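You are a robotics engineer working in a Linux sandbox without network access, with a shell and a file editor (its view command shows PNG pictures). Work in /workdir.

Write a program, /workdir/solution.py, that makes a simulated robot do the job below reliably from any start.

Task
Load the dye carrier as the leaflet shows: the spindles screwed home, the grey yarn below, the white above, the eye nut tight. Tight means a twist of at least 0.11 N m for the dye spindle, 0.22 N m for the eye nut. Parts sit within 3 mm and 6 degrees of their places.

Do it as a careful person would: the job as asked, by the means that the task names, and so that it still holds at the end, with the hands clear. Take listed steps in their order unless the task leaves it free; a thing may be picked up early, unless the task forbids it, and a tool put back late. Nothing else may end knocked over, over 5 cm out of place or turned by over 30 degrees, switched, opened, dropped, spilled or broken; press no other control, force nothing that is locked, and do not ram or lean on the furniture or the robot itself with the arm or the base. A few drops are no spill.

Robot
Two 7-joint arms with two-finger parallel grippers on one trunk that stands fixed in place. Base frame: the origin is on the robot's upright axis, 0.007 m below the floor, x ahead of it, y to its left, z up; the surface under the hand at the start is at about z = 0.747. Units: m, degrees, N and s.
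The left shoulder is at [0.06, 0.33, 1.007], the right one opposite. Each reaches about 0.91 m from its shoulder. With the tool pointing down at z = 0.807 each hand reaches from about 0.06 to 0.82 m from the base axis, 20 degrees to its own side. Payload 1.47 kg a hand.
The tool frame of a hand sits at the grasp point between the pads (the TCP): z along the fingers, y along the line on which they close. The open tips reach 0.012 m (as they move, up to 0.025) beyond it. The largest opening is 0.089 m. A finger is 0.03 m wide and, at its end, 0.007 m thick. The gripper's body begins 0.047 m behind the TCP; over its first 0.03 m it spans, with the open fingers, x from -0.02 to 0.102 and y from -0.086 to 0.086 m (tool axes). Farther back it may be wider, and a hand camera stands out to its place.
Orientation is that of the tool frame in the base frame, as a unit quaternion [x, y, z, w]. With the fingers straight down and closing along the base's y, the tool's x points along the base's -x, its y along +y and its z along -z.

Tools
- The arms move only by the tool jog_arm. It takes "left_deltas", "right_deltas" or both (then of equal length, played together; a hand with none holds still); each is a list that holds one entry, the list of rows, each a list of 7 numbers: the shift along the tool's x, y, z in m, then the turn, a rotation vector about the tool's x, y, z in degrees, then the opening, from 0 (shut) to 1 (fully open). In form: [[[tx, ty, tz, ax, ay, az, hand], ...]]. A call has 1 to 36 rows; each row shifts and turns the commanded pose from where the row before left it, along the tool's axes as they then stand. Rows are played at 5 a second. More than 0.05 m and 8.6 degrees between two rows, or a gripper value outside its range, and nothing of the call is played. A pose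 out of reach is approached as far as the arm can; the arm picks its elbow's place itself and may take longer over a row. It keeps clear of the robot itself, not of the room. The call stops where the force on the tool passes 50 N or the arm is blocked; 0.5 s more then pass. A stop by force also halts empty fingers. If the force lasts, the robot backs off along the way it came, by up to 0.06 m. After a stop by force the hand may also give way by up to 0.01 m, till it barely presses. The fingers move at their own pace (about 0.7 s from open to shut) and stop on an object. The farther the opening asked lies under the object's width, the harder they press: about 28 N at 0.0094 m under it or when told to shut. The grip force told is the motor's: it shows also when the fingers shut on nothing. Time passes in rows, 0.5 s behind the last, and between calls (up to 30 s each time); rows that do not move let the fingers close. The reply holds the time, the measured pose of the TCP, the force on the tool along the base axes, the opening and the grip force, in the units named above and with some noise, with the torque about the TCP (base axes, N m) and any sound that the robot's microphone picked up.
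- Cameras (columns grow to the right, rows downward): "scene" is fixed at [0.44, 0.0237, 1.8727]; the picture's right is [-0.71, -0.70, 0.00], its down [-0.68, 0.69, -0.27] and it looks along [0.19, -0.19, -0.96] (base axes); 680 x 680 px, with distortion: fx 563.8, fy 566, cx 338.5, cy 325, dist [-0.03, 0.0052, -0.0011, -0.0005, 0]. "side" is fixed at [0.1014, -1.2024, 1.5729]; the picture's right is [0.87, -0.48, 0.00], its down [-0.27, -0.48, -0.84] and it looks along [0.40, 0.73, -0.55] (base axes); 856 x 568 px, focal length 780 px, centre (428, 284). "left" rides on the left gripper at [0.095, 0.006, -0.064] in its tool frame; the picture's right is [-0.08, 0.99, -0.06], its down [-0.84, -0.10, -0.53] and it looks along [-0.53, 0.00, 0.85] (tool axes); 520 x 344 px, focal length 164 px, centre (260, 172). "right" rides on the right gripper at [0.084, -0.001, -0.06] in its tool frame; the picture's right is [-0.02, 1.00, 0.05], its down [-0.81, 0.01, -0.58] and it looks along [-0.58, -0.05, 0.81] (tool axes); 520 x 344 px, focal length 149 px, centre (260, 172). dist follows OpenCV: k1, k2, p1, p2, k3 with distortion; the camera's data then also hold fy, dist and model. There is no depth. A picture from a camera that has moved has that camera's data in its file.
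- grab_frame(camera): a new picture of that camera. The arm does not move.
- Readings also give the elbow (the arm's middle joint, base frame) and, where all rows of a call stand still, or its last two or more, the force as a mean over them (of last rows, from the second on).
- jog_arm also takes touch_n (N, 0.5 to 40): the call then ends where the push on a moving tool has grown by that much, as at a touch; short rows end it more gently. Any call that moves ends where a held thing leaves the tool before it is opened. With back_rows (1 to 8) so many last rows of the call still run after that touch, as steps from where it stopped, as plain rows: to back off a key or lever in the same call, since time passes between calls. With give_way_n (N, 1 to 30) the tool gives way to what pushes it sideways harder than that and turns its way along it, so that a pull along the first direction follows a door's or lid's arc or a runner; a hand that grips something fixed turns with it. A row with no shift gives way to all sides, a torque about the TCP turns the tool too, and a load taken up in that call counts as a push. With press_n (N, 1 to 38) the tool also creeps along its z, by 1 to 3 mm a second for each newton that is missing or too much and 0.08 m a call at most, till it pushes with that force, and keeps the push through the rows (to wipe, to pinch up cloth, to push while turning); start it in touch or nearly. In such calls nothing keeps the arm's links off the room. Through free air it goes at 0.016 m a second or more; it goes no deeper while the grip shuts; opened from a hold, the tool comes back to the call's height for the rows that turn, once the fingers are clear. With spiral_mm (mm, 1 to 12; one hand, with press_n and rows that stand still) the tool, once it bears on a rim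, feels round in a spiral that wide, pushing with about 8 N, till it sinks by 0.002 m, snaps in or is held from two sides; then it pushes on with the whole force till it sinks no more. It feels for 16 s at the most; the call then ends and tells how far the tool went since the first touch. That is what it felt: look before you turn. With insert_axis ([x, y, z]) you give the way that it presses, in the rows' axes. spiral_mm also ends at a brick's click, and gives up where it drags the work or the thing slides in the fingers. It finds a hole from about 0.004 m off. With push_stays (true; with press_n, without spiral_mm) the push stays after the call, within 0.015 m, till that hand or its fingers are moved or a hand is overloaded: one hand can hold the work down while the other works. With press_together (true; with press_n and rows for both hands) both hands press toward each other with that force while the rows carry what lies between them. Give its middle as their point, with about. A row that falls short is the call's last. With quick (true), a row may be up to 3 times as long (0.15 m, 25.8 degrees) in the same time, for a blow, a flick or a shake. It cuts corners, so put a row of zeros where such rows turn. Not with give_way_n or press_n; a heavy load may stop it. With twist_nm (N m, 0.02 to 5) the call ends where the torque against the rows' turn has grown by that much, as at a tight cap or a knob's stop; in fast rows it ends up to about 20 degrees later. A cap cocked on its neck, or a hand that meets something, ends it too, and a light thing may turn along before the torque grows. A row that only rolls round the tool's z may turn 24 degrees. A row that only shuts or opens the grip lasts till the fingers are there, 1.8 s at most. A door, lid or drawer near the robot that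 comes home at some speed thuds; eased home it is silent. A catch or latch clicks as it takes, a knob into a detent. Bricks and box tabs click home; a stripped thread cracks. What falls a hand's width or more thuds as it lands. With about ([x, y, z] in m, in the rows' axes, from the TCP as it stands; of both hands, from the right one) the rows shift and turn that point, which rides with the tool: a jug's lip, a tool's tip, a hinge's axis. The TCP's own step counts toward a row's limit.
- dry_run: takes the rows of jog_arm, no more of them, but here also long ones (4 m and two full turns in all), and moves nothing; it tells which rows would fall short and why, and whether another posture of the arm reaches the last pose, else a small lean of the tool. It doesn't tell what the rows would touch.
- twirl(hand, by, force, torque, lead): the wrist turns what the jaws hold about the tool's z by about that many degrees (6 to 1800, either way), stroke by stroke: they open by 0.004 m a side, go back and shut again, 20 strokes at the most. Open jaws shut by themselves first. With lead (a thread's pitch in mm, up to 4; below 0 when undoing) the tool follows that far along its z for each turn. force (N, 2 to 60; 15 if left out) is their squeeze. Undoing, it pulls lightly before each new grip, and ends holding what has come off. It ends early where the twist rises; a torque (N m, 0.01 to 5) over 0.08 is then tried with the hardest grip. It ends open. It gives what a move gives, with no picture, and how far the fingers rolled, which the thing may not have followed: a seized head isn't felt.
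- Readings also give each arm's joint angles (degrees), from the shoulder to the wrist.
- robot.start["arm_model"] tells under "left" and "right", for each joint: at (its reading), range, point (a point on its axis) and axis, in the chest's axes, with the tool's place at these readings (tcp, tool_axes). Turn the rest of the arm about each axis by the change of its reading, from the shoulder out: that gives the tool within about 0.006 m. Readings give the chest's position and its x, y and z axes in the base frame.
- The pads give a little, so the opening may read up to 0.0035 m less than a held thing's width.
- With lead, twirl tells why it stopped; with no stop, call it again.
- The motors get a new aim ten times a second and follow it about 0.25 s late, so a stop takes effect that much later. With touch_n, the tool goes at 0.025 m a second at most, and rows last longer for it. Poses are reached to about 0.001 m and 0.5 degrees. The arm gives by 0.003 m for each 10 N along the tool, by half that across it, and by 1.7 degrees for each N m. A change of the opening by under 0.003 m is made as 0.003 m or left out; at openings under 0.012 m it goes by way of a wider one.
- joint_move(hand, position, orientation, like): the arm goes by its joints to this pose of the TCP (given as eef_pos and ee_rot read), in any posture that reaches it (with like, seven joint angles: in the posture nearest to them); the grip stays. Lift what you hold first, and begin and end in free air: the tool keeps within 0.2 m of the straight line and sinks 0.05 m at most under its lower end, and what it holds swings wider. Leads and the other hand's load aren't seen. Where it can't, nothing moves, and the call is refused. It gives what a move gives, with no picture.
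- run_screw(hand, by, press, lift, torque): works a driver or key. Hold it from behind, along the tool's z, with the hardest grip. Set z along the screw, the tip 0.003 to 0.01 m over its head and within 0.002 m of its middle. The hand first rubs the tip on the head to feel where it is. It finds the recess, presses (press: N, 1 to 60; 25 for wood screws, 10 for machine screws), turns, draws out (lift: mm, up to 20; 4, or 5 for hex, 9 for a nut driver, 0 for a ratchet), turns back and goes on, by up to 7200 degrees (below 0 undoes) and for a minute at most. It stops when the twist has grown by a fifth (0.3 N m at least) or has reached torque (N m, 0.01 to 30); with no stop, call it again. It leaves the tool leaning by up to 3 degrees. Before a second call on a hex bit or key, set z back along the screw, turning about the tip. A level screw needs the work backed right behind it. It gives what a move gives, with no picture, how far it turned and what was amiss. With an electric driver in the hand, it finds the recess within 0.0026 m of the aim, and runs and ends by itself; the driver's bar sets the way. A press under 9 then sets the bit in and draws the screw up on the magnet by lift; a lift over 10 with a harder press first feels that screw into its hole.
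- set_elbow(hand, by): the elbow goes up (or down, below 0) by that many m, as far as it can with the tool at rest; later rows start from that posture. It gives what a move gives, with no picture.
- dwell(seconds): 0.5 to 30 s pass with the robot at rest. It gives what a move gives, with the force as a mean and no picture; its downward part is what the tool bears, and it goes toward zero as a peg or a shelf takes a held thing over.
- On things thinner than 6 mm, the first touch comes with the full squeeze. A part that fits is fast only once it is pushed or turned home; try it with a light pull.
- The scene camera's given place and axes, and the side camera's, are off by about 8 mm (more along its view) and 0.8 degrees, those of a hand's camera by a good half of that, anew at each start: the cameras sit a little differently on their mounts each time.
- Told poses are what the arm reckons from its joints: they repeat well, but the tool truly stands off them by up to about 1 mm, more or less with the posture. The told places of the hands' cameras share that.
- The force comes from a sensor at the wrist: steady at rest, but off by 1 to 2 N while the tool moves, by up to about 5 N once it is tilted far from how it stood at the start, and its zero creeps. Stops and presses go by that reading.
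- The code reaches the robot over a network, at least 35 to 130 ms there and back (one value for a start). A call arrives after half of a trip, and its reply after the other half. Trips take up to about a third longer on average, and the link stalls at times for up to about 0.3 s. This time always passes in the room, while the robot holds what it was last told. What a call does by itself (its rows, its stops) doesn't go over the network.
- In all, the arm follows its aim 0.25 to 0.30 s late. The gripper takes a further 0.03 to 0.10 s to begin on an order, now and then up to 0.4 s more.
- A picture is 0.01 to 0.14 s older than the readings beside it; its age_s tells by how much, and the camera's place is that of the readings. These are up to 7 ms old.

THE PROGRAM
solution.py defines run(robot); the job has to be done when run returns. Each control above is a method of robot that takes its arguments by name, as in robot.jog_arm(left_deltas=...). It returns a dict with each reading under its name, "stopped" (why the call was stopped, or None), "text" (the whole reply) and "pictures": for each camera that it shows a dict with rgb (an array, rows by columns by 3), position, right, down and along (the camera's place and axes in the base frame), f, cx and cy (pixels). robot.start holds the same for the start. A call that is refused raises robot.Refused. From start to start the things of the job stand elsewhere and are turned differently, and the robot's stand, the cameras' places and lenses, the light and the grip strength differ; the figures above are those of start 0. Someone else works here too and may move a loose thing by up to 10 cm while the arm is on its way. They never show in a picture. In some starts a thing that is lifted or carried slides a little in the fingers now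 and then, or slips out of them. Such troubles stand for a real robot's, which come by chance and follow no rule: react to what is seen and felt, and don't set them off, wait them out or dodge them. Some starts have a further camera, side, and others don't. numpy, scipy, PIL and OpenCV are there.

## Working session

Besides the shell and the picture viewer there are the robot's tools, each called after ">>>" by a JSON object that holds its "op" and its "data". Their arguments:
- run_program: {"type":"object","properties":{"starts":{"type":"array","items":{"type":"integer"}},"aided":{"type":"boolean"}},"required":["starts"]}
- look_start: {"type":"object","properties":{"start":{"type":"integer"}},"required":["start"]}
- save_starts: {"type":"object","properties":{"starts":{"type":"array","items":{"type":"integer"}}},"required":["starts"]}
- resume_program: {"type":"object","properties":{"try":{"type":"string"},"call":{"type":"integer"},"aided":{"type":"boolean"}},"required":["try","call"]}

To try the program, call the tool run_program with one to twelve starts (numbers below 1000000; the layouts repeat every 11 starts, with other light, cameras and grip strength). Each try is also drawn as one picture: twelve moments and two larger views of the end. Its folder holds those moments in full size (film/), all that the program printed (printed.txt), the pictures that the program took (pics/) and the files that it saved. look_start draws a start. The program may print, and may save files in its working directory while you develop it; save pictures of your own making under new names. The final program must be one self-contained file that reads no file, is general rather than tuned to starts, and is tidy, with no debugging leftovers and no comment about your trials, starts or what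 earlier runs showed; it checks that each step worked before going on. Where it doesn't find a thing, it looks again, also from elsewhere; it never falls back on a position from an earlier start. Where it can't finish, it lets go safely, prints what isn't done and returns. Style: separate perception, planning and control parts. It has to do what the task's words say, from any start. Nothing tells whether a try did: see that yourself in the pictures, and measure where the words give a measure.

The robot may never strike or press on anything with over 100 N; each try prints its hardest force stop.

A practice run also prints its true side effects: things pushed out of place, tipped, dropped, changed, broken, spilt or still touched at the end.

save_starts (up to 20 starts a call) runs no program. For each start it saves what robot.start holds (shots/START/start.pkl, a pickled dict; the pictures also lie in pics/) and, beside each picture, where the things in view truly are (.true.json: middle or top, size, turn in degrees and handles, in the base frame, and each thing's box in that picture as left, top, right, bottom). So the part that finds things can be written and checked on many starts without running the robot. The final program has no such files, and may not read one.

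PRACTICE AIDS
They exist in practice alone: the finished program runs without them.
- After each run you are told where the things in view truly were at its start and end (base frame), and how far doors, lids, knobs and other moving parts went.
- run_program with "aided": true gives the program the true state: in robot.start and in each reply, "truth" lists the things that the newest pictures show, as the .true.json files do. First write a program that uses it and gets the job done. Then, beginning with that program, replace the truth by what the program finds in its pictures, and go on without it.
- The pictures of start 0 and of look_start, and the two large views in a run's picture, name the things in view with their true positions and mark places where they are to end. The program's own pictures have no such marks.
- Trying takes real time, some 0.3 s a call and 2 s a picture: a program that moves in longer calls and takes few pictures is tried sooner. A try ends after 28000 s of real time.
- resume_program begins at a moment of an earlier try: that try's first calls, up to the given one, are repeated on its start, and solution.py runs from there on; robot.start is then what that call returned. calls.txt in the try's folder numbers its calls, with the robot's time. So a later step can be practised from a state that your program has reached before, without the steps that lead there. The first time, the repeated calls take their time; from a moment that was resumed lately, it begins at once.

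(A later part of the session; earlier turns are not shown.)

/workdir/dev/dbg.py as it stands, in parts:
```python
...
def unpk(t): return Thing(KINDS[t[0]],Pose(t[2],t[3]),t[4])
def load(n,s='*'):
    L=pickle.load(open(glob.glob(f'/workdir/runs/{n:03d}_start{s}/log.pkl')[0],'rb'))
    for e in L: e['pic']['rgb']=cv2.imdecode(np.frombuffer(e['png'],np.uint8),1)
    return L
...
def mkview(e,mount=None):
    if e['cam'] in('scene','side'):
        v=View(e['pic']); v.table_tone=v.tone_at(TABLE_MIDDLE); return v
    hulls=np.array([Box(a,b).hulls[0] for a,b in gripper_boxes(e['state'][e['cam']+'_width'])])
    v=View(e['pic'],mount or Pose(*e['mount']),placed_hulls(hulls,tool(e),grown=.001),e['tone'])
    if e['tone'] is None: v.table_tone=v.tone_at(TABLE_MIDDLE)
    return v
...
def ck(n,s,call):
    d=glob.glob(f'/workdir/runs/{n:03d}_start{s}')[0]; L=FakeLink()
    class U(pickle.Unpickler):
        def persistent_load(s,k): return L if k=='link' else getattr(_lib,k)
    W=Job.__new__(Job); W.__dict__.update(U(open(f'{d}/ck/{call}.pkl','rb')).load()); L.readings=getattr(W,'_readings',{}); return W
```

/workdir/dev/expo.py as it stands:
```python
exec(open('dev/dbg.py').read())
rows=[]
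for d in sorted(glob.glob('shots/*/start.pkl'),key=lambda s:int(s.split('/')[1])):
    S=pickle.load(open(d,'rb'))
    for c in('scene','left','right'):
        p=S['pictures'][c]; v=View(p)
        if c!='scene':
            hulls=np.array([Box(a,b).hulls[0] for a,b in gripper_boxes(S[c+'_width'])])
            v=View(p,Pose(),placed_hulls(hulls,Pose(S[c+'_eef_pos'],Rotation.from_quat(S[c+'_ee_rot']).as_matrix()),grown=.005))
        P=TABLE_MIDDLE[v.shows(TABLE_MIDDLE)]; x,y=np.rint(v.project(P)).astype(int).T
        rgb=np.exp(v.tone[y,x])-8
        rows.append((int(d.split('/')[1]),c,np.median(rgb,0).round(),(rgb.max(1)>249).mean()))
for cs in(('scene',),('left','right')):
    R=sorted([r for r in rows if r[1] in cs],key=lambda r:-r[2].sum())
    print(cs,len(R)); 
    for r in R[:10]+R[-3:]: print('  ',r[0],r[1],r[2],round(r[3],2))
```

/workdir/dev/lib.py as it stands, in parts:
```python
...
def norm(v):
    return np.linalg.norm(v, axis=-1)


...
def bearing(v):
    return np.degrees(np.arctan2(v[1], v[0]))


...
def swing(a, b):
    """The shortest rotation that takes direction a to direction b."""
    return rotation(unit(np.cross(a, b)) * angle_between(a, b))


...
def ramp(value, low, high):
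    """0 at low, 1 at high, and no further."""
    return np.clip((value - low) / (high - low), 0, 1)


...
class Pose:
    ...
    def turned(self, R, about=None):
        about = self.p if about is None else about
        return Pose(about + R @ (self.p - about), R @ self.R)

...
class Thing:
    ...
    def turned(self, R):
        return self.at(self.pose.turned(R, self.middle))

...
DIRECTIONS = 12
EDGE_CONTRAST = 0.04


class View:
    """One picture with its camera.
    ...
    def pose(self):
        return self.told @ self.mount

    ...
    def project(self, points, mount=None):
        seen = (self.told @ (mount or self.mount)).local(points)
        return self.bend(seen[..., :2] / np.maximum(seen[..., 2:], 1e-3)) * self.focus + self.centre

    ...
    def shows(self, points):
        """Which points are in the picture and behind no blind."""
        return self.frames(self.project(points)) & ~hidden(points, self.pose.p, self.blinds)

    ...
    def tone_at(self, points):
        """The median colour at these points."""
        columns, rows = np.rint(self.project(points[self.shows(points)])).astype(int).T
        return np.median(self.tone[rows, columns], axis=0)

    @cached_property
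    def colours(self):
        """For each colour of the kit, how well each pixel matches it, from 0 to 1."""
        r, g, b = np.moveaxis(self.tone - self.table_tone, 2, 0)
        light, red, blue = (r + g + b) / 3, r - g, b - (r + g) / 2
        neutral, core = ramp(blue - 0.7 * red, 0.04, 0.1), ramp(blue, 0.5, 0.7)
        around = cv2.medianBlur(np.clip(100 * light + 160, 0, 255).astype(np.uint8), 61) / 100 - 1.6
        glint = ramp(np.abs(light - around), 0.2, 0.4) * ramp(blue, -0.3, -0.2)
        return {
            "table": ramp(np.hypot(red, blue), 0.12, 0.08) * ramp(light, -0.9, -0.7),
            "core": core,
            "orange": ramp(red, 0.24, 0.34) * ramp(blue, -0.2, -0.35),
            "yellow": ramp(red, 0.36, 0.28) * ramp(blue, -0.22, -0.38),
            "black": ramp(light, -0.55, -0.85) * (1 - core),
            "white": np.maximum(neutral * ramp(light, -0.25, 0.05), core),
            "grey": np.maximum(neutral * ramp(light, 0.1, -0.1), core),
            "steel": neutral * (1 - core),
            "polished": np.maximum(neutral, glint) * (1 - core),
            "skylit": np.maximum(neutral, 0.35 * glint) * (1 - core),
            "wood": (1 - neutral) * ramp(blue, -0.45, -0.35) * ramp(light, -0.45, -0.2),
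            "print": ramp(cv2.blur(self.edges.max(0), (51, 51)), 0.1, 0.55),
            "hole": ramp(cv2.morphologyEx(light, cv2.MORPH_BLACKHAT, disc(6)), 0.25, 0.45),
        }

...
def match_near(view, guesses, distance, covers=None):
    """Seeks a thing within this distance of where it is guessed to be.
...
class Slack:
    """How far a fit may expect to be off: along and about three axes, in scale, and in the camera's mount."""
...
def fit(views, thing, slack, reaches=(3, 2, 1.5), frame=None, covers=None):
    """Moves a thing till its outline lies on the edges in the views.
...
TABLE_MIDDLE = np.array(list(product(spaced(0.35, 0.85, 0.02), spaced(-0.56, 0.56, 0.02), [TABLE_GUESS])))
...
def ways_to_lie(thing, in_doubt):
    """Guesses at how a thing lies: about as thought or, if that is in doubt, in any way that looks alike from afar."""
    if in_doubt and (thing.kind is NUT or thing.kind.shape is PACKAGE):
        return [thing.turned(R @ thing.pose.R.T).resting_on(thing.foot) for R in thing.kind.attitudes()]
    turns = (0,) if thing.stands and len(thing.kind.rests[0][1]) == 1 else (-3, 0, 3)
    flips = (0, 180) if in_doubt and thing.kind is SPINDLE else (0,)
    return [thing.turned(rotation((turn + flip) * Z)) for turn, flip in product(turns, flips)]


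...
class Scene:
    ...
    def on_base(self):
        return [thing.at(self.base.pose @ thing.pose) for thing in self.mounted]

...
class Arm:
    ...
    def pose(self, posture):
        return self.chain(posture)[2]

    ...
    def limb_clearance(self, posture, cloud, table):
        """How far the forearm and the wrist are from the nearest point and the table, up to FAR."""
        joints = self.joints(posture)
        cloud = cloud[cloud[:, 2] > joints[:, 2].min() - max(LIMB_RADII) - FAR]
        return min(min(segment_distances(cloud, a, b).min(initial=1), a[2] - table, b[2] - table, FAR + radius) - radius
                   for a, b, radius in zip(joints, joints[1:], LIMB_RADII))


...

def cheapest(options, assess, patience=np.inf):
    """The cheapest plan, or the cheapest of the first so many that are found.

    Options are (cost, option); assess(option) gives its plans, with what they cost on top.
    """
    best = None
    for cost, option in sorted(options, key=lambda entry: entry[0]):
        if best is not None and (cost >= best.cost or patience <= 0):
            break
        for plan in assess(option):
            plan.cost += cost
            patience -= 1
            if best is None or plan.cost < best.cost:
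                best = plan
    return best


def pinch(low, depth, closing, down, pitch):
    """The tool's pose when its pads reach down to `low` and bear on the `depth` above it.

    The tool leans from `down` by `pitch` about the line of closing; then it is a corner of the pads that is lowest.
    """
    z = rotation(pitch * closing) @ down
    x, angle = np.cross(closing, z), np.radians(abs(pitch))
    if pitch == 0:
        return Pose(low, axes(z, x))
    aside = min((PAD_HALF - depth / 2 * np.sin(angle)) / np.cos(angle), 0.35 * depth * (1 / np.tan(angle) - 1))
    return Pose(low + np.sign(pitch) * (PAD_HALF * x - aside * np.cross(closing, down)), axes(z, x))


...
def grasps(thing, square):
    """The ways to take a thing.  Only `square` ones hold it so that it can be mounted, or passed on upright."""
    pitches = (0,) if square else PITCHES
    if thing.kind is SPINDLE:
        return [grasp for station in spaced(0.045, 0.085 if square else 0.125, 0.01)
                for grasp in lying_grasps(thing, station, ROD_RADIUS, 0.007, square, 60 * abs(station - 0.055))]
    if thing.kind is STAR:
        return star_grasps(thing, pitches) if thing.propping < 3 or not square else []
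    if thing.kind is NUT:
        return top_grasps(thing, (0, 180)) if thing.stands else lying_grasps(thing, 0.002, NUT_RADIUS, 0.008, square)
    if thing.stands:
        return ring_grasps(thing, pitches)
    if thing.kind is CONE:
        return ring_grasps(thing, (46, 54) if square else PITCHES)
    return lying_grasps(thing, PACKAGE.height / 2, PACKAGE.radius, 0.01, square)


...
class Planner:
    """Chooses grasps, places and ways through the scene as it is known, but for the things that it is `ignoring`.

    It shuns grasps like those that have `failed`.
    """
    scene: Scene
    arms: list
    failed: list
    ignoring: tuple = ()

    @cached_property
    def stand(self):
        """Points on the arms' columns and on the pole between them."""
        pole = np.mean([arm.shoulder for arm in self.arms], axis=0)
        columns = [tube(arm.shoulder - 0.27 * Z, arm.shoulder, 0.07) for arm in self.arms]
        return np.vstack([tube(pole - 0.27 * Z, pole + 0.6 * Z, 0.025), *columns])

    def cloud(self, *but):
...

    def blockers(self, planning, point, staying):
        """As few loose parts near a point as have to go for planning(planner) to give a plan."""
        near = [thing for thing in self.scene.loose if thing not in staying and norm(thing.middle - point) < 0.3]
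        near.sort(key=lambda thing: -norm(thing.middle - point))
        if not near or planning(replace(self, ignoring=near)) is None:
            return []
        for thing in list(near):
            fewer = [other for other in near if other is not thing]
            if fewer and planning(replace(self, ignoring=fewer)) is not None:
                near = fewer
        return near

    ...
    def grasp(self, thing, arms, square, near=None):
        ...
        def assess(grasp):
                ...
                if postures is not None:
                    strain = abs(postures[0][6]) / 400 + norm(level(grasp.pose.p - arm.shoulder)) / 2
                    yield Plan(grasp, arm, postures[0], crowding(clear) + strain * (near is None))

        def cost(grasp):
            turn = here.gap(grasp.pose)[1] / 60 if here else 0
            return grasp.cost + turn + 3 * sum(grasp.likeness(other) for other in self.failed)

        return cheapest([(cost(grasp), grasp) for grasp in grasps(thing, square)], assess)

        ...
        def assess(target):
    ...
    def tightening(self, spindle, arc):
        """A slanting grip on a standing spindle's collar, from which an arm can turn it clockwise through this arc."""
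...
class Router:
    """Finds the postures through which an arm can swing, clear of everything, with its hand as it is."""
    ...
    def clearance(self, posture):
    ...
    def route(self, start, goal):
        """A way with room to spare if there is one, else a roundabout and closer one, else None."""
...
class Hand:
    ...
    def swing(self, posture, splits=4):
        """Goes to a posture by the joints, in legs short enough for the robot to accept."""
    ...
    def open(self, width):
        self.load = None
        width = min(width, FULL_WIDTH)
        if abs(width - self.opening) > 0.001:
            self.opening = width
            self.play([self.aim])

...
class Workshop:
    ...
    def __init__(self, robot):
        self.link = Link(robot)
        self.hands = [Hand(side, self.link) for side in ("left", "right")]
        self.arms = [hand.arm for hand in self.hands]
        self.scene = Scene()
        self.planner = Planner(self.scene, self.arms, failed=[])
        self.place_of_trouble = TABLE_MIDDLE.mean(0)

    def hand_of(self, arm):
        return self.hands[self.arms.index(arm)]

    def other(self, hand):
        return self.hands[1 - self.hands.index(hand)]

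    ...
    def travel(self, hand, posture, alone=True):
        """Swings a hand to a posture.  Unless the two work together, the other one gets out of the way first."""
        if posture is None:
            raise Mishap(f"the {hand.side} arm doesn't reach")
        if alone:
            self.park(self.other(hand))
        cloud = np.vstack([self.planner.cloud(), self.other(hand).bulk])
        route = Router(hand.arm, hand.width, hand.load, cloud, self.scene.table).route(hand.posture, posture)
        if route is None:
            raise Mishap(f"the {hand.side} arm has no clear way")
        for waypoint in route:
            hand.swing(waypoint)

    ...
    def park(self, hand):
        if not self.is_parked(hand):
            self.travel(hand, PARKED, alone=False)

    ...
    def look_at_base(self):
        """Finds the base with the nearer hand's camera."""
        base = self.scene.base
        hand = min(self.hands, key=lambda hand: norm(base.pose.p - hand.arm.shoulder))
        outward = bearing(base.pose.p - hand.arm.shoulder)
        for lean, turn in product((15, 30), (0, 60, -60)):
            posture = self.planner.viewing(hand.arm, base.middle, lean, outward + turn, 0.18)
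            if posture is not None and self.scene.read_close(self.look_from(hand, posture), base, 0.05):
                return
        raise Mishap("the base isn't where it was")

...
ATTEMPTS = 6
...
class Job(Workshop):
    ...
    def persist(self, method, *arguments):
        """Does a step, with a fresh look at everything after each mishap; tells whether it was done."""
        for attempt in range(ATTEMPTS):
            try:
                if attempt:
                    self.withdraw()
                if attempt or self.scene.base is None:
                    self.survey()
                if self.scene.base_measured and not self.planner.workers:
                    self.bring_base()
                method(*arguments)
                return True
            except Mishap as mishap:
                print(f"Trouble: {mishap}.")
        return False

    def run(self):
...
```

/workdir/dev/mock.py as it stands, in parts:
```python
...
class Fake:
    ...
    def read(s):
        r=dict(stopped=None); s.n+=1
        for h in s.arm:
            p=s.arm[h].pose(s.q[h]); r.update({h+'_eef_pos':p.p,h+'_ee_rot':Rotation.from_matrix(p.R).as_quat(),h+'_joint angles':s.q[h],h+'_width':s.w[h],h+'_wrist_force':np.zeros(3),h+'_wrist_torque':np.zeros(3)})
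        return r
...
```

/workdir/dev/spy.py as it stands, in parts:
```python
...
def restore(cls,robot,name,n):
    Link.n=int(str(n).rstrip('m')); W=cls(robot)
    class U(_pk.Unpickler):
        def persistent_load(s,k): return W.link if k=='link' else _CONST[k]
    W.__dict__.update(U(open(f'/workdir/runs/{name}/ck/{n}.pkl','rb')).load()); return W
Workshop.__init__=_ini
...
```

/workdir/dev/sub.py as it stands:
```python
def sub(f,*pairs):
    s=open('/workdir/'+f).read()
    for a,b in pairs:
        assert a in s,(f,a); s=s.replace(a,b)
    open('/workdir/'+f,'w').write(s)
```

View /workdir/v/a.png

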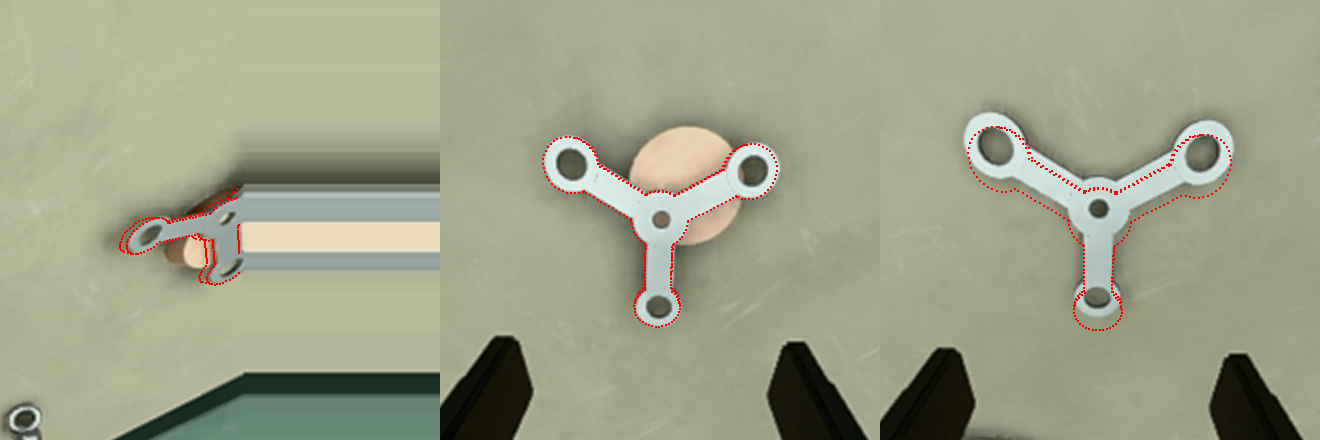

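```bash
cd /workdir && python - <<'P'
exec(open('dev/sub.py').read())
import re
sub('src/30_vision.py',('''EDGE_CONTRAST = 0.04
''','''EDGE_CONTRAST = 0.04
BURNT_OUT = np.log(250 + 8)
'''),('''        """The median colour at these points."""
        columns, rows = np.rint(self.project(points[self.shows(points)])).astype(int).T
        return np.median(self.tone[rows, columns], axis=0)
''','''        """The median colour at these points or, if that is burnt out, the colour of those that just aren't."""
        columns, rows = np.rint(self.project(points[self.shows(points)])).astype(int).T
        tones = self.tone[rows, columns]
        if np.median(tones.max(1)) > BURNT_OUT:
            tones = tones[np.argsort(np.abs(tones.max(1) - BURNT_OUT + 0.04))[:30]]
        return np.median(tones, axis=0)
'''),('''        neutral, core = ramp(blue - 0.7 * red, 0.04, 0.1), ramp(blue, 0.5, 0.7)
''','''        neutral = np.maximum(ramp(blue - 0.7 * red, 0.04, 0.1), self.tone.min(2) > BURNT_OUT)
        core = ramp(blue, 0.5, 0.7)
'''))
sub('src/40_survey.py',('''    turns = (0,) if thing.stands and len(thing.kind.rests[0][1]) == 1 else (-3, 0, 3)
''','''    if thing.stands:
        thing = thing.turned(swing(thing.pose.z, Z))
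    turns = (0,) if thing.stands and len(thing.kind.rests[0][1]) == 1 else (-3, 0, 3)
'''))
s=open('src/60_plan.py').read()
a=s.index('def cheapest('); b=s.index('def pinch(')
s=s[:a]+s[b:]
s=s.replace('return cheapest(','return self.cheapest(')
open('src/60_plan.py','w').write(s)
sub('src/60_plan.py',('''    It shuns grasps like those that have `failed`.
''','''    It shuns grasps like those that have `failed`, and postures like those of the `setbacks` (arm, posture).
'''),('''    failed: list
''','''    failed: list
    setbacks: list
'''),('''    def blockers(self, planning, point, staying):''','''    def misgiving(self, plan):
        """The cost of a posture that is like one that has ended in a mishap, or that comes close to the stand."""
        likeness = sum(ramp(np.abs(plan.posture - posture).max(), 40, 10)
                       for arm, posture in self.setbacks if arm is plan.arm)
        return likeness + 2 * ramp(plan.arm.limb_clearance(plan.posture, self.stand, 0), 0.035, 0.01)

    def cheapest(self, options, assess, patience=np.inf):
        """The cheapest plan, or the cheapest of the first so many that are found.

        Options are (cost, option); assess(option) gives its plans, with what they cost on top.
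        """
        best = None
        for cost, option in sorted(options, key=lambda entry: entry[0]):
            if best is not None and (cost >= best.cost or patience <= 0):
                break
            for plan in assess(option):
                plan.cost += cost + self.misgiving(plan)
                patience -= 1
                if best is None or plan.cost < best.cost:
                    best = plan
        return best

    def blockers(self, planning, point, staying):'''))
sub('src/80_job.py',('''failed=[])
        self.place_of_trouble = TABLE_MIDDLE.mean(0)
''','''failed=[], setbacks=[])
        self.place_of_trouble, self.errand = TABLE_MIDDLE.mean(0), (None, None)
'''),('''            self.park(self.other(hand))
        cloud =''','''            self.park(self.other(hand))
        self.errand = hand.arm, posture
        cloud ='''),('''        """Finds the base with the nearer hand's camera."""
        base = self.scene.base
        hand = min(self.hands, key=lambda hand: norm(base.pose.p - hand.arm.shoulder))
        outward = bearing(base.pose.p - hand.arm.shoulder)
        for lean, turn in product((15, 30), (0, 60, -60)):
            posture''','''        """Finds the base with a hand's camera, if possible with the nearer one."""
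        base = self.scene.base
        hands = sorted(self.hands, key=lambda hand: norm(base.pose.p - hand.arm.shoulder))
        for hand, lean, turn in product(hands, (15, 30), (0, 60, -60)):
            outward = bearing(base.pose.p - hand.arm.shoulder)
            posture'''))
sub('src/90_load.py',('''        for attempt in range(ATTEMPTS):
''','''        self.planner.setbacks.clear()
        for attempt in range(ATTEMPTS):
'''),('''                print(f"Trouble: {mishap}.")
''','''                print(f"Trouble: {mishap}.")
                self.planner.setbacks.append(self.errand)
'''))
P
grep -n "cheapest" src/*.py | cut -c1-150; grep -n -A12 "def limb_clearance" src/50_arm.py; grep -n "PARKED =" src/*.py; ./build.sh; awk 'length>120' solution.py; grep -n "Planner(" dev/*.py mk | grep -v lib.py | cut -c1-120
python - <<'P'
exec(open('dev/dbg.py').read())
W=ck(45,74,'304m'); sp=W.scene.on_base[-1]; W.planner.setbacks=[]
for k in range(3):
    t=time.time(); plan=W.planner.tightening(sp,30); h=W.hand_of(plan.arm)
    cloud=np.vstack([W.planner.cloud(),W.other(h).bulk]); R=Router(h.arm,.05,None,cloud,W.scene.table)
    print(h.side,plan.posture.round(),round(plan.cost,2),R.clearance(plan.posture),R.route(h.posture,plan.posture) is not None,time.time()-t)
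    W.planner.setbacks.append((plan.arm,plan.posture))
L=load(45,69)
for i in (1,2,4,5):
    e=L[i]; v=mkview(e); v.table_tone=mkview(L[1]).table_tone; b=unpk(e['things'][0])
    f=match_near(v,ways_to_lie(b,True),.03); print(round(f.score,2),round(fit([v],f,Slack((.01,.01,.008),(0,0,5))).score,2),np.exp(v.table_tone)-8)
P
```

```text
src/60_plan.py:176:    def cheapest(self, options, assess, patience=np.inf):
src/60_plan.py:177:        """The cheapest plan, or the cheapest of the first so many that are found.
src/60_plan.py:248:        return self.cheapest([(cost(grasp), grasp) for grasp in grasps(thing, square)], assess)
src/60_plan.py:263:        return self.cheapest(targets, assess, patience=len(targets) if len(targets) < 50 else 6)
src/60_plan.py:357:        return self.cheapest(options, assess)
src/60_plan.py:394:        return self.cheapest(options, assess)
src/60_plan.py:417:        return self.cheapest(options, assess)
172:    def limb_clearance(self, posture, cloud, table):
173-        """How far the forearm and the wrist are from the nearest point and the table, up to FAR."""
174-        joints = self.joints(posture)
175-        cloud = cloud[cloud[:, 2] > joints[:, 2].min() - max(LIMB_RADII) - FAR]
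176-        return min(min(segment_distances(cloud, a, b).min(initial=1), a[2] - table, b[2] - table, FAR + radius) - radius
177-                   for a, b, radius in zip(joints, joints[1:], LIMB_RADII))
src/60_plan.py:12:PARKED = np.array([-85.0, -20, 0, 122, 0, 78, 0])
right [ 66.   4.  -2. 139. -50.  64. -40.] 0.76 0.023079207384087613 True 6.090511322021484
left [ 70.  10.  -4. 134. -82.  36. -55.] 1.37 0.02308336045202846 True 7.832437753677368
right [ 69.  42.  -2.  97. -38. 101. 153.] 1.54 0.032665241657040614 True 6.261318922042847
0.64 0.67 [241.358  228.6066 207.8192]
0.75 0.77 [241.358  228.6066 207.8192]
0.7 0.53 [241.358  228.6066 207.8192]
0.79 0.81 [241.358  228.6066 207.8192]
```

```bash
cd /workdir && python - <<'P'
exec(open('dev/sub.py').read())
sub('dev/spy.py',(".load()); return W",".load()); W.planner.__dict__.setdefault('setbacks',[]); return W"))
P
cat mk; ls dev; (time ./mk 0 4) 2>&1 | tail -12 | cut -c1-200
```

```text
#!/bin/bash
# mk from to : mock runs on two cores
cd /workdir; export OMP_NUM_THREADS=1 OPENBLAS_NUM_THREADS=1; ./build.sh; cp dev/lib.py /tmp/lib_used.py
if [ $# = 2 ]; then L=$(seq $1 $2); else L="$@"; fi
echo $L | tr ' ' '\n' | xargs -P2 -n1 python3 dev/mock.py 2>&1 | sed "s,np.float64,,g" | cut -c1-300
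all_survey.sh
dbg.py
dims.py
e1.py
e2.py
e3.py
e4.py
e5.py
e6.py
e7.py
entry.py
expo.py
feat.py
hook_drop.py
kin0.py
labels.json
lay
lib.py
loads.py
mk_spin.py
mock.py
pulls.py
spy.py
sub.py
t_base.py
t_close.py
t_follow.py
t_load.py
t_peg.py
t_rack.py
t_see.py
t_seek.py
t_spin.py
t_survey.py
tries.py
twists.py
unused.py
view.py
x1.py
x2.py
x_thread.py
0 0s 11 w0 MISHAP[the table's height felt] the left fingers felt nothing where something should be <module>/touch_table/touch
1 0s 11 w0 MISHAP[the table's height felt] the left fingers felt nothing where something should be <module>/touch_table/touch
2 0s 11 w0 MISHAP[the table's height felt] the left fingers felt nothing where something should be <module>/touch_table/touch
3 0s 11 w0 MISHAP[the table's height felt] the left fingers felt nothing where something should be <module>/touch_table/touch
4 0s 10 w2 MISHAP[the table's height felt] the left fingers felt nothing where something should be <module>/touch_table/touch

real	0m2.657s
user	0m3.924s
sys	0m0.445s
```

>>> {"op": "save_starts", "data": {"starts": [80,81,82,83,84,85,86,87,88,89,90,91,92,93,94,95,96,97,98,99]}}

```text
shots/80: start.pkl, pics/000_scene.true.json, pics/000_right.true.json, pics/000_left.true.json, pics/000_side.true.json
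shots/81: start.pkl, pics/000_scene.true.json, pics/000_right.true.json, pics/000_left.true.json, pics/000_side.true.json
shots/82: start.pkl, pics/000_scene.true.json, pics/000_right.true.json, pics/000_left.true.json, pics/000_side.true.json
shots/83: start.pkl, pics/000_scene.true.json, pics/000_right.true.json, pics/000_left.true.json, pics/000_side.true.json
shots/84: start.pkl, pics/000_scene.true.json, pics/000_right.true.json, pics/000_left.true.json, pics/000_side.true.json
shots/85: start.pkl, pics/000_scene.true.json, pics/000_right.true.json, pics/000_left.true.json, pics/000_side.true.json
shots/86: start.pkl, pics/000_scene.true.json, pics/000_right.true.json, pics/000_left.true.json, pics/000_side.true.json
shots/87: start.pkl, pics/000_scene.true.json, pics/000_right.true.json, pics/000_left.true.json, pics/000_side.true.json
shots/88: start.pkl, pics/000_scene.true.json, pics/000_right.true.json, pics/000_left.true.json, pics/000_side.true.json
shots/89: start.pkl, pics/000_scene.true.json, pics/000_right.true.json, pics/000_left.true.json, pics/000_side.true.json
shots/90: start.pkl, pics/000_scene.true.json, pics/000_right.true.json, pics/000_left.true.json, pics/000_side.true.json
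shots/91: start.pkl, pics/000_scene.true.json, pics/000_right.true.json, pics/000_left.true.json, pics/000_side.true.json
shots/92: start.pkl, pics/000_scene.true.json, pics/000_right.true.json, pics/000_left.true.json, pics/000_side.true.json
shots/93: start.pkl, pics/000_scene.true.json, pics/000_right.true.json, pics/000_left.true.json, pics/000_side.true.json
shots/94: start.pkl, pics/000_scene.true.json, pics/000_right.true.json, pics/000_left.true.json, pics/000_side.true.json
shots/95: start.pkl, pics/000_scene.true.json, pics/000_right.true.json, pics/000_left.true.json, pics/000_side.true.json
shots/96: start.pkl, pics/000_scene.true.json, pics/000_right.true.json, pics/000_left.true.json, pics/000_side.true.json
shots/97: start.pkl, pics/000_scene.true.json, pics/000_right.true.json, pics/000_left.true.json, pics/000_side.true.json
shots/98: start.pkl, pics/000_scene.true.json, pics/000_right.true.json, pics/000_left.true.json, pics/000_side.true.json
shots/99: start.pkl, pics/000_scene.true.json, pics/000_right.true.json, pics/000_left.true.json, pics/000_side.true.json
```

```bash
cd /workdir && grep -n "touch\|start_screw\|is_held" dev/mock.py | cut -c1-220; cat dev/all_survey.sh; cat dev/t_survey.py | head -40 | cut -c1-220
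```

```text
27:        if worst<-.003 and 'touch' not in st and 'nut' not in st and 'eye' not in st and 'wr' not in st: OUT.append(f'HIT{worst*1000:.0f}:{st}')
65:    if f.f_code.co_name=='touch': s.move(f.f_locals['pose']); return True
66:    if f.f_code.co_name=='start_screw': s.move(s.aim.at_height(f.f_locals['entry'])); return True
70:Hand.feel=feel; Hand.is_held_fast=lambda s:True
cd /workdir; export OMP_NUM_THREADS=1 OPENBLAS_NUM_THREADS=1
(python3 dev/t_survey.py $(seq 40 79) > /tmp/s2.txt &  python3 dev/t_survey.py $(seq 0 39) > /tmp/s1.txt; wait); cat /tmp/s1.txt /tmp/s2.txt > /tmp/s.txt; grep "\[\|NO" /tmp/s.txt | head -12; for c in 2 4 5; do cut -d' ' -f$c /tmp/s.txt | sort | sed -n '1,3p;$p' | tr '\n' ' '; done; echo; grep -o "nut:[0-9]*" /tmp/s.txt | cut -c5- | tr '\n' ','; echo; grep -o "spi:[0-9,]*" /tmp/s.txt | cut -d, -f3 | tr '\n' ','; echo;  grep -o "rac:[0-9]*" /tmp/s.txt | cut -c5- | tr '\n' ','
# usage: t_survey.py k n : survey test on start pictures (arms masked) and arm-free pictures
exec(open('/workdir/dev/dbg.py').read())
cv2.setNumThreads(1)
LAB=json.load(open('/workdir/dev/labels.json')) if glob.glob('/workdir/dev/labels.json') else {}
def cases():
    for s in range(11):
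        e=[e for e in load(25 if s!=4 else 17,s) if e['cam']=='scene'][0]; yield f'r{s}',s,e['pic'],e['truth'],None
    if len(sys.argv)>3:
        for s in range(11,int(sys.argv[3])):
            S=pickle.load(open(f'/workdir/shots/{s}/start.pkl','rb')); T=json.load(open(glob.glob(f'/workdir/shots/{s}/pics/*scene*.true.json')[0]))
            yield f's{s}',s%11,S['pictures']['scene'],T if isinstance(T,list) else T['things'],S
init=Survey.__init__; find=Survey.find
for i,(name,lay,pic,T,S) in enumerate(cases()):
    if i%int(sys.argv[2])!=int(sys.argv[1]): continue
    v=View(pic); v.table_tone=v.tone_at(TABLE_MIDDLE); mask=np.zeros(v.size[::-1],np.uint8)
    if S:
        for side in('left','right'):
            a=Arm(side,S); pts,_,tl=a.chain(np.array(S[side+'_joint angles'])); J=[pts[0]-.27*Z,*pts,tl.p-.15*tl.z]
            for p,q in zip(J,J[1:]): cv2.line(mask,v.project(p).astype(int),v.project(q).astype(int),1,int(.15*v.pixels_per_metre(q if q[2]>p[2] else p)))
            cv2.fillConvexPoly(mask,cv2.convexHull(v.project(tl.apply(a.skin(.088))).astype(np.int32)),1)
        mask=cv2.dilate(mask,disc(14))
    def ini(s,*a,**k): init(s,*a,**k); s.zone&=mask==0; s.last=globals().setdefault('SV',[]).append(s)
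    Survey.__init__=ini; SV=[]
    sc=Scene(); t0=time.time(); sc.read_overhead(v); dt=time.time()-t0
    if sc.base is None: print(name,'NO BASE'); continue
    tr=[(t['name'],np.array(t['centre']),None) for t in T if 'spindle' not in t['name']]+[(n,np.array(p),np.array(z)) for n,p,z in LAB.get(str(lay),[])]
    off=level(tr[0][1]-sc.base.middle); out=[]; lo={}
    if norm(off)>.06: print(name,'BASE OFF'); continue
    for t in sc.loose:
        w=t.kind.name.split()[0 if t.kind.shape is PACKAGE else -1]
        c=[x for x in tr if w in x[0] and norm(level(x[1]-t.middle-off))<.03]
        if not c: out.append(f'FALSE:{w}({t.middle[0]:.2f},{t.middle[1]:.2f}){t.score:.2f}'); continue
        if c[0][2] is not None and angle_between(c[0][2],t.pose.z)>25: out.append(f'TURN:{w}{angle_between(c[0][2],t.pose.z):.0f}/{t.score:.2f}')
        tr=[x for x in tr if x is not c[0]]; lo[w]=min(lo.get(w,1),t.score)
    big=cv2.dilate(mask,disc(14))
    for n,p,z in tr[1:]:
        px=np.clip(v.project(np.array([p-off+k*(.06*z if 'spin' in n else 0) for k in(-1,0,1)])).astype(int),0,v.size-1)
        if not big[px[:,1],px[:,0]].any(): out.append(f'MISS:{n}({p[0]:.2f},{p[1]:.2f})')
    nxt=[max([t.score for t in SV[0].candidates(k,sc.scale,{})],default=0) for k in(SPINDLE,NUT)]
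    print(name,f"{dt:.0f}s sp {lo.get('spindle',0):.2f}/{nxt[0]:.2f} nut {lo.get('nut',0):.2f}/{nxt[1]:.2f}",'' if RACK in sc.fixtures else 'NORACK','' if LEAFLET in sc.fixtures else 'NOLEAF',*out,flush=True)
```

>>> {"op": "save_starts", "data": {"starts": [100,101,102,103,104,105,106,107,108,109,110,111,112,113,114,115,116,117,118,119]}}

```text
shots/100: start.pkl, pics/000_scene.true.json, pics/000_right.true.json, pics/000_left.true.json, pics/000_side.true.json
shots/101: start.pkl, pics/000_scene.true.json, pics/000_right.true.json, pics/000_left.true.json, pics/000_side.true.json
shots/102: start.pkl, pics/000_scene.true.json, pics/000_right.true.json, pics/000_left.true.json, pics/000_side.true.json
shots/103: start.pkl, pics/000_scene.true.json, pics/000_right.true.json, pics/000_left.true.json, pics/000_side.true.json
shots/104: start.pkl, pics/000_scene.true.json, pics/000_right.true.json, pics/000_left.true.json, pics/000_side.true.json
shots/105: start.pkl, pics/000_scene.true.json, pics/000_right.true.json, pics/000_left.true.json, pics/000_side.true.json
shots/106: start.pkl, pics/000_scene.true.json, pics/000_right.true.json, pics/000_left.true.json, pics/000_side.true.json
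shots/107: start.pkl, pics/000_scene.true.json, pics/000_right.true.json, pics/000_left.true.json, pics/000_side.true.json
shots/108: start.pkl, pics/000_scene.true.json, pics/000_right.true.json, pics/000_left.true.json, pics/000_side.true.json
shots/109: start.pkl, pics/000_scene.true.json, pics/000_right.true.json, pics/000_left.true.json, pics/000_side.true.json
shots/110: start.pkl, pics/000_scene.true.json, pics/000_right.true.json, pics/000_left.true.json, pics/000_side.true.json
shots/111: start.pkl, pics/000_scene.true.json, pics/000_right.true.json, pics/000_left.true.json, pics/000_side.true.json
shots/112: start.pkl, pics/000_scene.true.json, pics/000_right.true.json, pics/000_left.true.json, pics/000_side.true.json
shots/113: start.pkl, pics/000_scene.true.json, pics/000_right.true.json, pics/000_left.true.json, pics/000_side.true.json
shots/114: start.pkl, pics/000_scene.true.json, pics/000_right.true.json, pics/000_left.true.json, pics/000_side.true.json
shots/115: start.pkl, pics/000_scene.true.json, pics/000_right.true.json, pics/000_left.true.json, pics/000_side.true.json
shots/116: start.pkl, pics/000_scene.true.json, pics/000_right.true.json, pics/000_left.true.json, pics/000_side.true.json
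shots/117: start.pkl, pics/000_scene.true.json, pics/000_right.true.json, pics/000_left.true.json, pics/000_side.true.json
shots/118: start.pkl, pics/000_scene.true.json, pics/000_right.true.json, pics/000_left.true.json, pics/000_side.true.json
shots/119: start.pkl, pics/000_scene.true.json, pics/000_right.true.json, pics/000_left.true.json, pics/000_side.true.json
```

>>> {"op": "save_starts", "data": {"starts": [120,121,122,123,124,125,126,127,128,129,130,131,132,133,134,135,136,137,138,139]}}

```text
shots/120: start.pkl, pics/000_scene.true.json, pics/000_right.true.json, pics/000_left.true.json, pics/000_side.true.json
shots/121: start.pkl, pics/000_scene.true.json, pics/000_right.true.json, pics/000_left.true.json, pics/000_side.true.json
shots/122: start.pkl, pics/000_scene.true.json, pics/000_right.true.json, pics/000_left.true.json, pics/000_side.true.json
shots/123: start.pkl, pics/000_scene.true.json, pics/000_right.true.json, pics/000_left.true.json, pics/000_side.true.json
shots/124: start.pkl, pics/000_scene.true.json, pics/000_right.true.json, pics/000_left.true.json, pics/000_side.true.json
shots/125: start.pkl, pics/000_scene.true.json, pics/000_right.true.json, pics/000_left.true.json, pics/000_side.true.json
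shots/126: start.pkl, pics/000_scene.true.json, pics/000_right.true.json, pics/000_left.true.json, pics/000_side.true.json
shots/127: start.pkl, pics/000_scene.true.json, pics/000_right.true.json, pics/000_left.true.json, pics/000_side.true.json
shots/128: start.pkl, pics/000_scene.true.json, pics/000_right.true.json, pics/000_left.true.json, pics/000_side.true.json
shots/129: start.pkl, pics/000_scene.true.json, pics/000_right.true.json, pics/000_left.true.json, pics/000_side.true.json
shots/130: start.pkl, pics/000_scene.true.json, pics/000_right.true.json, pics/000_left.true.json, pics/000_side.true.json
shots/131: start.pkl, pics/000_scene.true.json, pics/000_right.true.json, pics/000_left.true.json, pics/000_side.true.json
shots/132: start.pkl, pics/000_scene.true.json, pics/000_right.true.json, pics/000_left.true.json, pics/000_side.true.json
shots/133: start.pkl, pics/000_scene.true.json, pics/000_right.true.json, pics/000_left.true.json, pics/000_side.true.json
shots/134: start.pkl, pics/000_scene.true.json, pics/000_right.true.json, pics/000_left.true.json, pics/000_side.true.json
shots/135: start.pkl, pics/000_scene.true.json, pics/000_right.true.json, pics/000_left.true.json, pics/000_side.true.json
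shots/136: start.pkl, pics/000_scene.true.json, pics/000_right.true.json, pics/000_left.true.json, pics/000_side.true.json
shots/137: start.pkl, pics/000_scene.true.json, pics/000_right.true.json, pics/000_left.true.json, pics/000_side.true.json
shots/138: start.pkl, pics/000_scene.true.json, pics/000_right.true.json, pics/000_left.true.json, pics/000_side.true.json
shots/139: start.pkl, pics/000_scene.true.json, pics/000_right.true.json, pics/000_left.true.json, pics/000_side.true.json
```

```bash
cd /workdir && sed -i "s/co_name=='touch'/co_name=='probe'/; s/co_name=='start_screw'/co_name=='catch_thread'/; s/is_held_fast=lambda s:True/is_held_fast=lambda s,i:True/; s/'touch' not in st/'probe' not in st/" dev/mock.py && sed -i 's/    for s in range(11):$/    for s in range(11 if len(sys.argv)<5 else 0):/; s/for s in range(11,int(sys.argv\[3\]))/for s in range(int(sys.argv[4]) if len(sys.argv)>4 else 11,int(sys.argv[3]))/' dev/t_survey.py && export OMP_NUM_THREADS=1 OPENBLAS_NUM_THREADS=1; python dev/expo.py; (python dev/t_survey.py 0 2 140 80 > /tmp/s1.txt & python dev/t_survey.py 1 2 140 80 > /tmp/s2.txt; wait); cat /tmp/s1.txt /tmp/s2.txt | wc -l; grep -h "[A-Z]" /tmp/s1.txt /tmp/s2.txt | cut -c1-200
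```

```text
('scene',) 140
   69 scene [218. 206. 171.] 0.02
   101 scene [219. 195. 170.] 0.09
   86 scene [211. 195. 171.] 0.02
   5 scene [204. 191. 177.] 0.08
   109 scene [201. 196. 157.] 0.0
   70 scene [194. 194. 165.] 0.01
   61 scene [196. 196. 155.] 0.05
   129 scene [195. 182. 168.] 0.02
   77 scene [201. 185. 155.] 0.08
   55 scene [205. 191. 141.] 0.01
   125 scene [121. 115. 102.] 0.0
   50 scene [118. 108.  90.] 0.0
   102 scene [110. 100.  81.] 0.0
('left', 'right') 280
   69 left [254. 253. 235.] 0.79
   39 left [245. 227. 214.] 0.37
   109 right [240. 232. 171.] 0.23
   86 right [230. 215. 193.] 0.04
   26 right [222. 214. 173.] 0.04
   105 left [215. 224. 170.] 0.04
   129 left [203. 206. 195.] 0.01
   91 right [223. 203. 174.] 0.03
   19 right [223. 202. 173.] 0.01
   70 right [210. 208. 178.] 0.01
   136 right [123. 114. 105.] 0.0
   127 right [128. 113. 100.] 0.0
   102 left [117. 115. 102.] 0.0
60
s82 14s sp 0.78/0.43 nut 0.00/0.57   FALSE:nut(0.40,0.16)0.60
s84 11s sp 0.68/0.34 nut 0.00/0.45   FALSE:nut(0.53,-0.08)0.50
s88 12s sp 0.68/0.35 nut 0.00/0.49   FALSE:spindle(1.08,0.06)0.52 FALSE:nut(0.70,0.04)0.51
s90 16s sp 0.63/0.43 nut 0.00/0.53   FALSE:nut(0.24,0.40)0.50
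s92 11s sp 0.00/0.36 nut 0.00/0.39   FALSE:spacer(1.15,0.24)0.32
s96 14s sp 0.56/0.45 nut 0.84/0.40   MISS:sealing cone(0.60,0.09)
s102 NO BASE
s110 14s sp 0.66/0.32 nut 0.00/0.47   FALSE:nut(0.70,0.03)0.50
s114 NO BASE
s116 12s sp 0.65/0.51 nut 0.78/0.47   TURN:spindle172/0.65 FALSE:spindle(0.78,0.40)0.51
s122 15s sp 0.47/0.44 nut 0.77/0.35   TURN:spindle172/0.48
s128 14s sp 0.60/0.48 nut 0.57/0.50   TURN:nut107/0.57
s134 NO BASE
s83 13s sp 0.64/0.39 nut 0.00/0.41   FALSE:nut(0.56,0.28)0.52
s85 12s sp 0.65/0.47 nut 0.79/0.38   MISS:sealing cone(0.60,0.09)
s103 15s sp 0.72/0.41 nut 0.75/0.49   FALSE:spindle(0.66,0.19)0.47
s107 14s sp 0.52/0.44 nut 0.83/0.39   MISS:sealing cone(0.60,0.09)
s109 14s sp 0.46/0.39 nut 0.78/0.40   FALSE:spindle(0.68,0.07)0.46 TURN:spindle171/0.46
s113 NO BASE
s115 13s sp 0.66/0.34 nut 0.00/0.46   FALSE:nut(0.36,0.06)0.55
s119 NO BASE
s121 15s sp 0.65/0.41 nut 0.58/0.40   TURN:nut107/0.58
s125 9s sp 0.00/0.30 nut 0.00/0.34 NORACK 
s139 13s sp 0.60/0.39 nut 0.74/0.40   TURN:spindle171/0.60
```

```bash
cd /workdir && python - <<'P'
exec(open('dev/dbg.py').read())
ims=[]
for s in (102,113,114,119,134,96,85,107):
    S=pickle.load(open(f'shots/{s}/start.pkl','rb')); p=S['pictures']['scene']; v=View(p); im=p['rgb'].copy()
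    T=json.load(open(f'shots/{s}/pics/000_scene.true.json')); T=T if isinstance(T,list) else T['things']
    c=np.array([.602,.089,.74]) if s in(96,85,107) else np.array(T[0]['centre'])
    cv2.circle(im,v.project(c).astype(int),14,(255,0,0),1)
    ims.append(cv2.getRectSubPix(im,(280,280),tuple(map(float,v.project(c)))))
cv2.imwrite('v/a.png',np.vstack([np.hstack(ims[:4]),np.hstack(ims[4:])])[...,::-1])
P
./mk 0 10 | cut -c1-160
```

```text
1 49s 632 w2 sh:spin/br B(0.44,0.12) h20x2 h26x3 TIGHT sh:pack/fex2 sh:spac/fe
0 52s 638 w2 B(0.48,-0.06) h20x2 h34x2 sh:spin/fe sh:cone/fex2 sh:plat/fe
3 50s 604 w2 B(0.48,0.08) h20x4 sh:pack/fex2 sh:spac/fe
2 58s 609 w2 B(0.54,0.00) h26x2 sh:spin/fe sh:pack/ma sh:pack/fe sh:spac/fe sh:plat/fe
4 60s 599 w2 h20x4 sh:pack/fe sh:cone/fe sh:wash/fe
5 75s 651 w2 sh:pack/br B(0.54,-0.02) h20x3 sh:spac/fex2 sh:pack/fe sh:cone/fe sh:plat/fe sh:nut/fe
6 73s 636 w2 sh:pack/br sh:spin/br B(0.48,0.08) h26x3 TIGHTx2 sh:pack/fe sh:spac/fe sh:plat/fe h20
7 94s 668 w2 sh:pack/br sh:spin/br B(0.48,-0.08) h20x3 sh:pack/ma sh:spin/fe h26 TIGHT sh:pack/fex2 sh:plat/ma sh:spac/fe
8 86s 683 w2 sh:spac/br sh:pack/brx2 sh:cone/br B(0.67,-0.19) B(0.44,-0.12) h20x3 sh:spin/fex2 sh:plat/fe h26
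9 105s 663 w2 sh:pack/brx2 B(0.46,-0.10) h20x3 sh:pack/ma sh:spin/fe sh:pack/fe sh:spac/fe sh:cone/fe sh:wash/fe h26
10 89s 649 w2 sh:wash/br sh:pack/br B(0.50,-0.06) sh:spin/fex3 h20x3 TIGHTx2 sh:pack/fe sh:spac/fe h34
```

View /workdir/v/a.png

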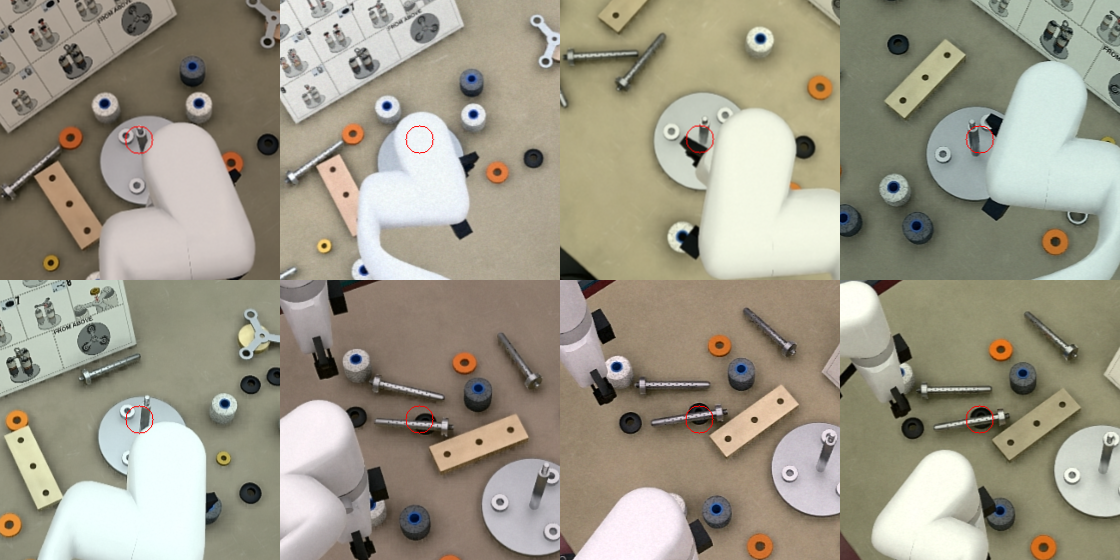

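```bash
cd /workdir && cp -r src /tmp/src_046 && ./go "MAX_MISHAPS=14"
```

```text
(no output)
```

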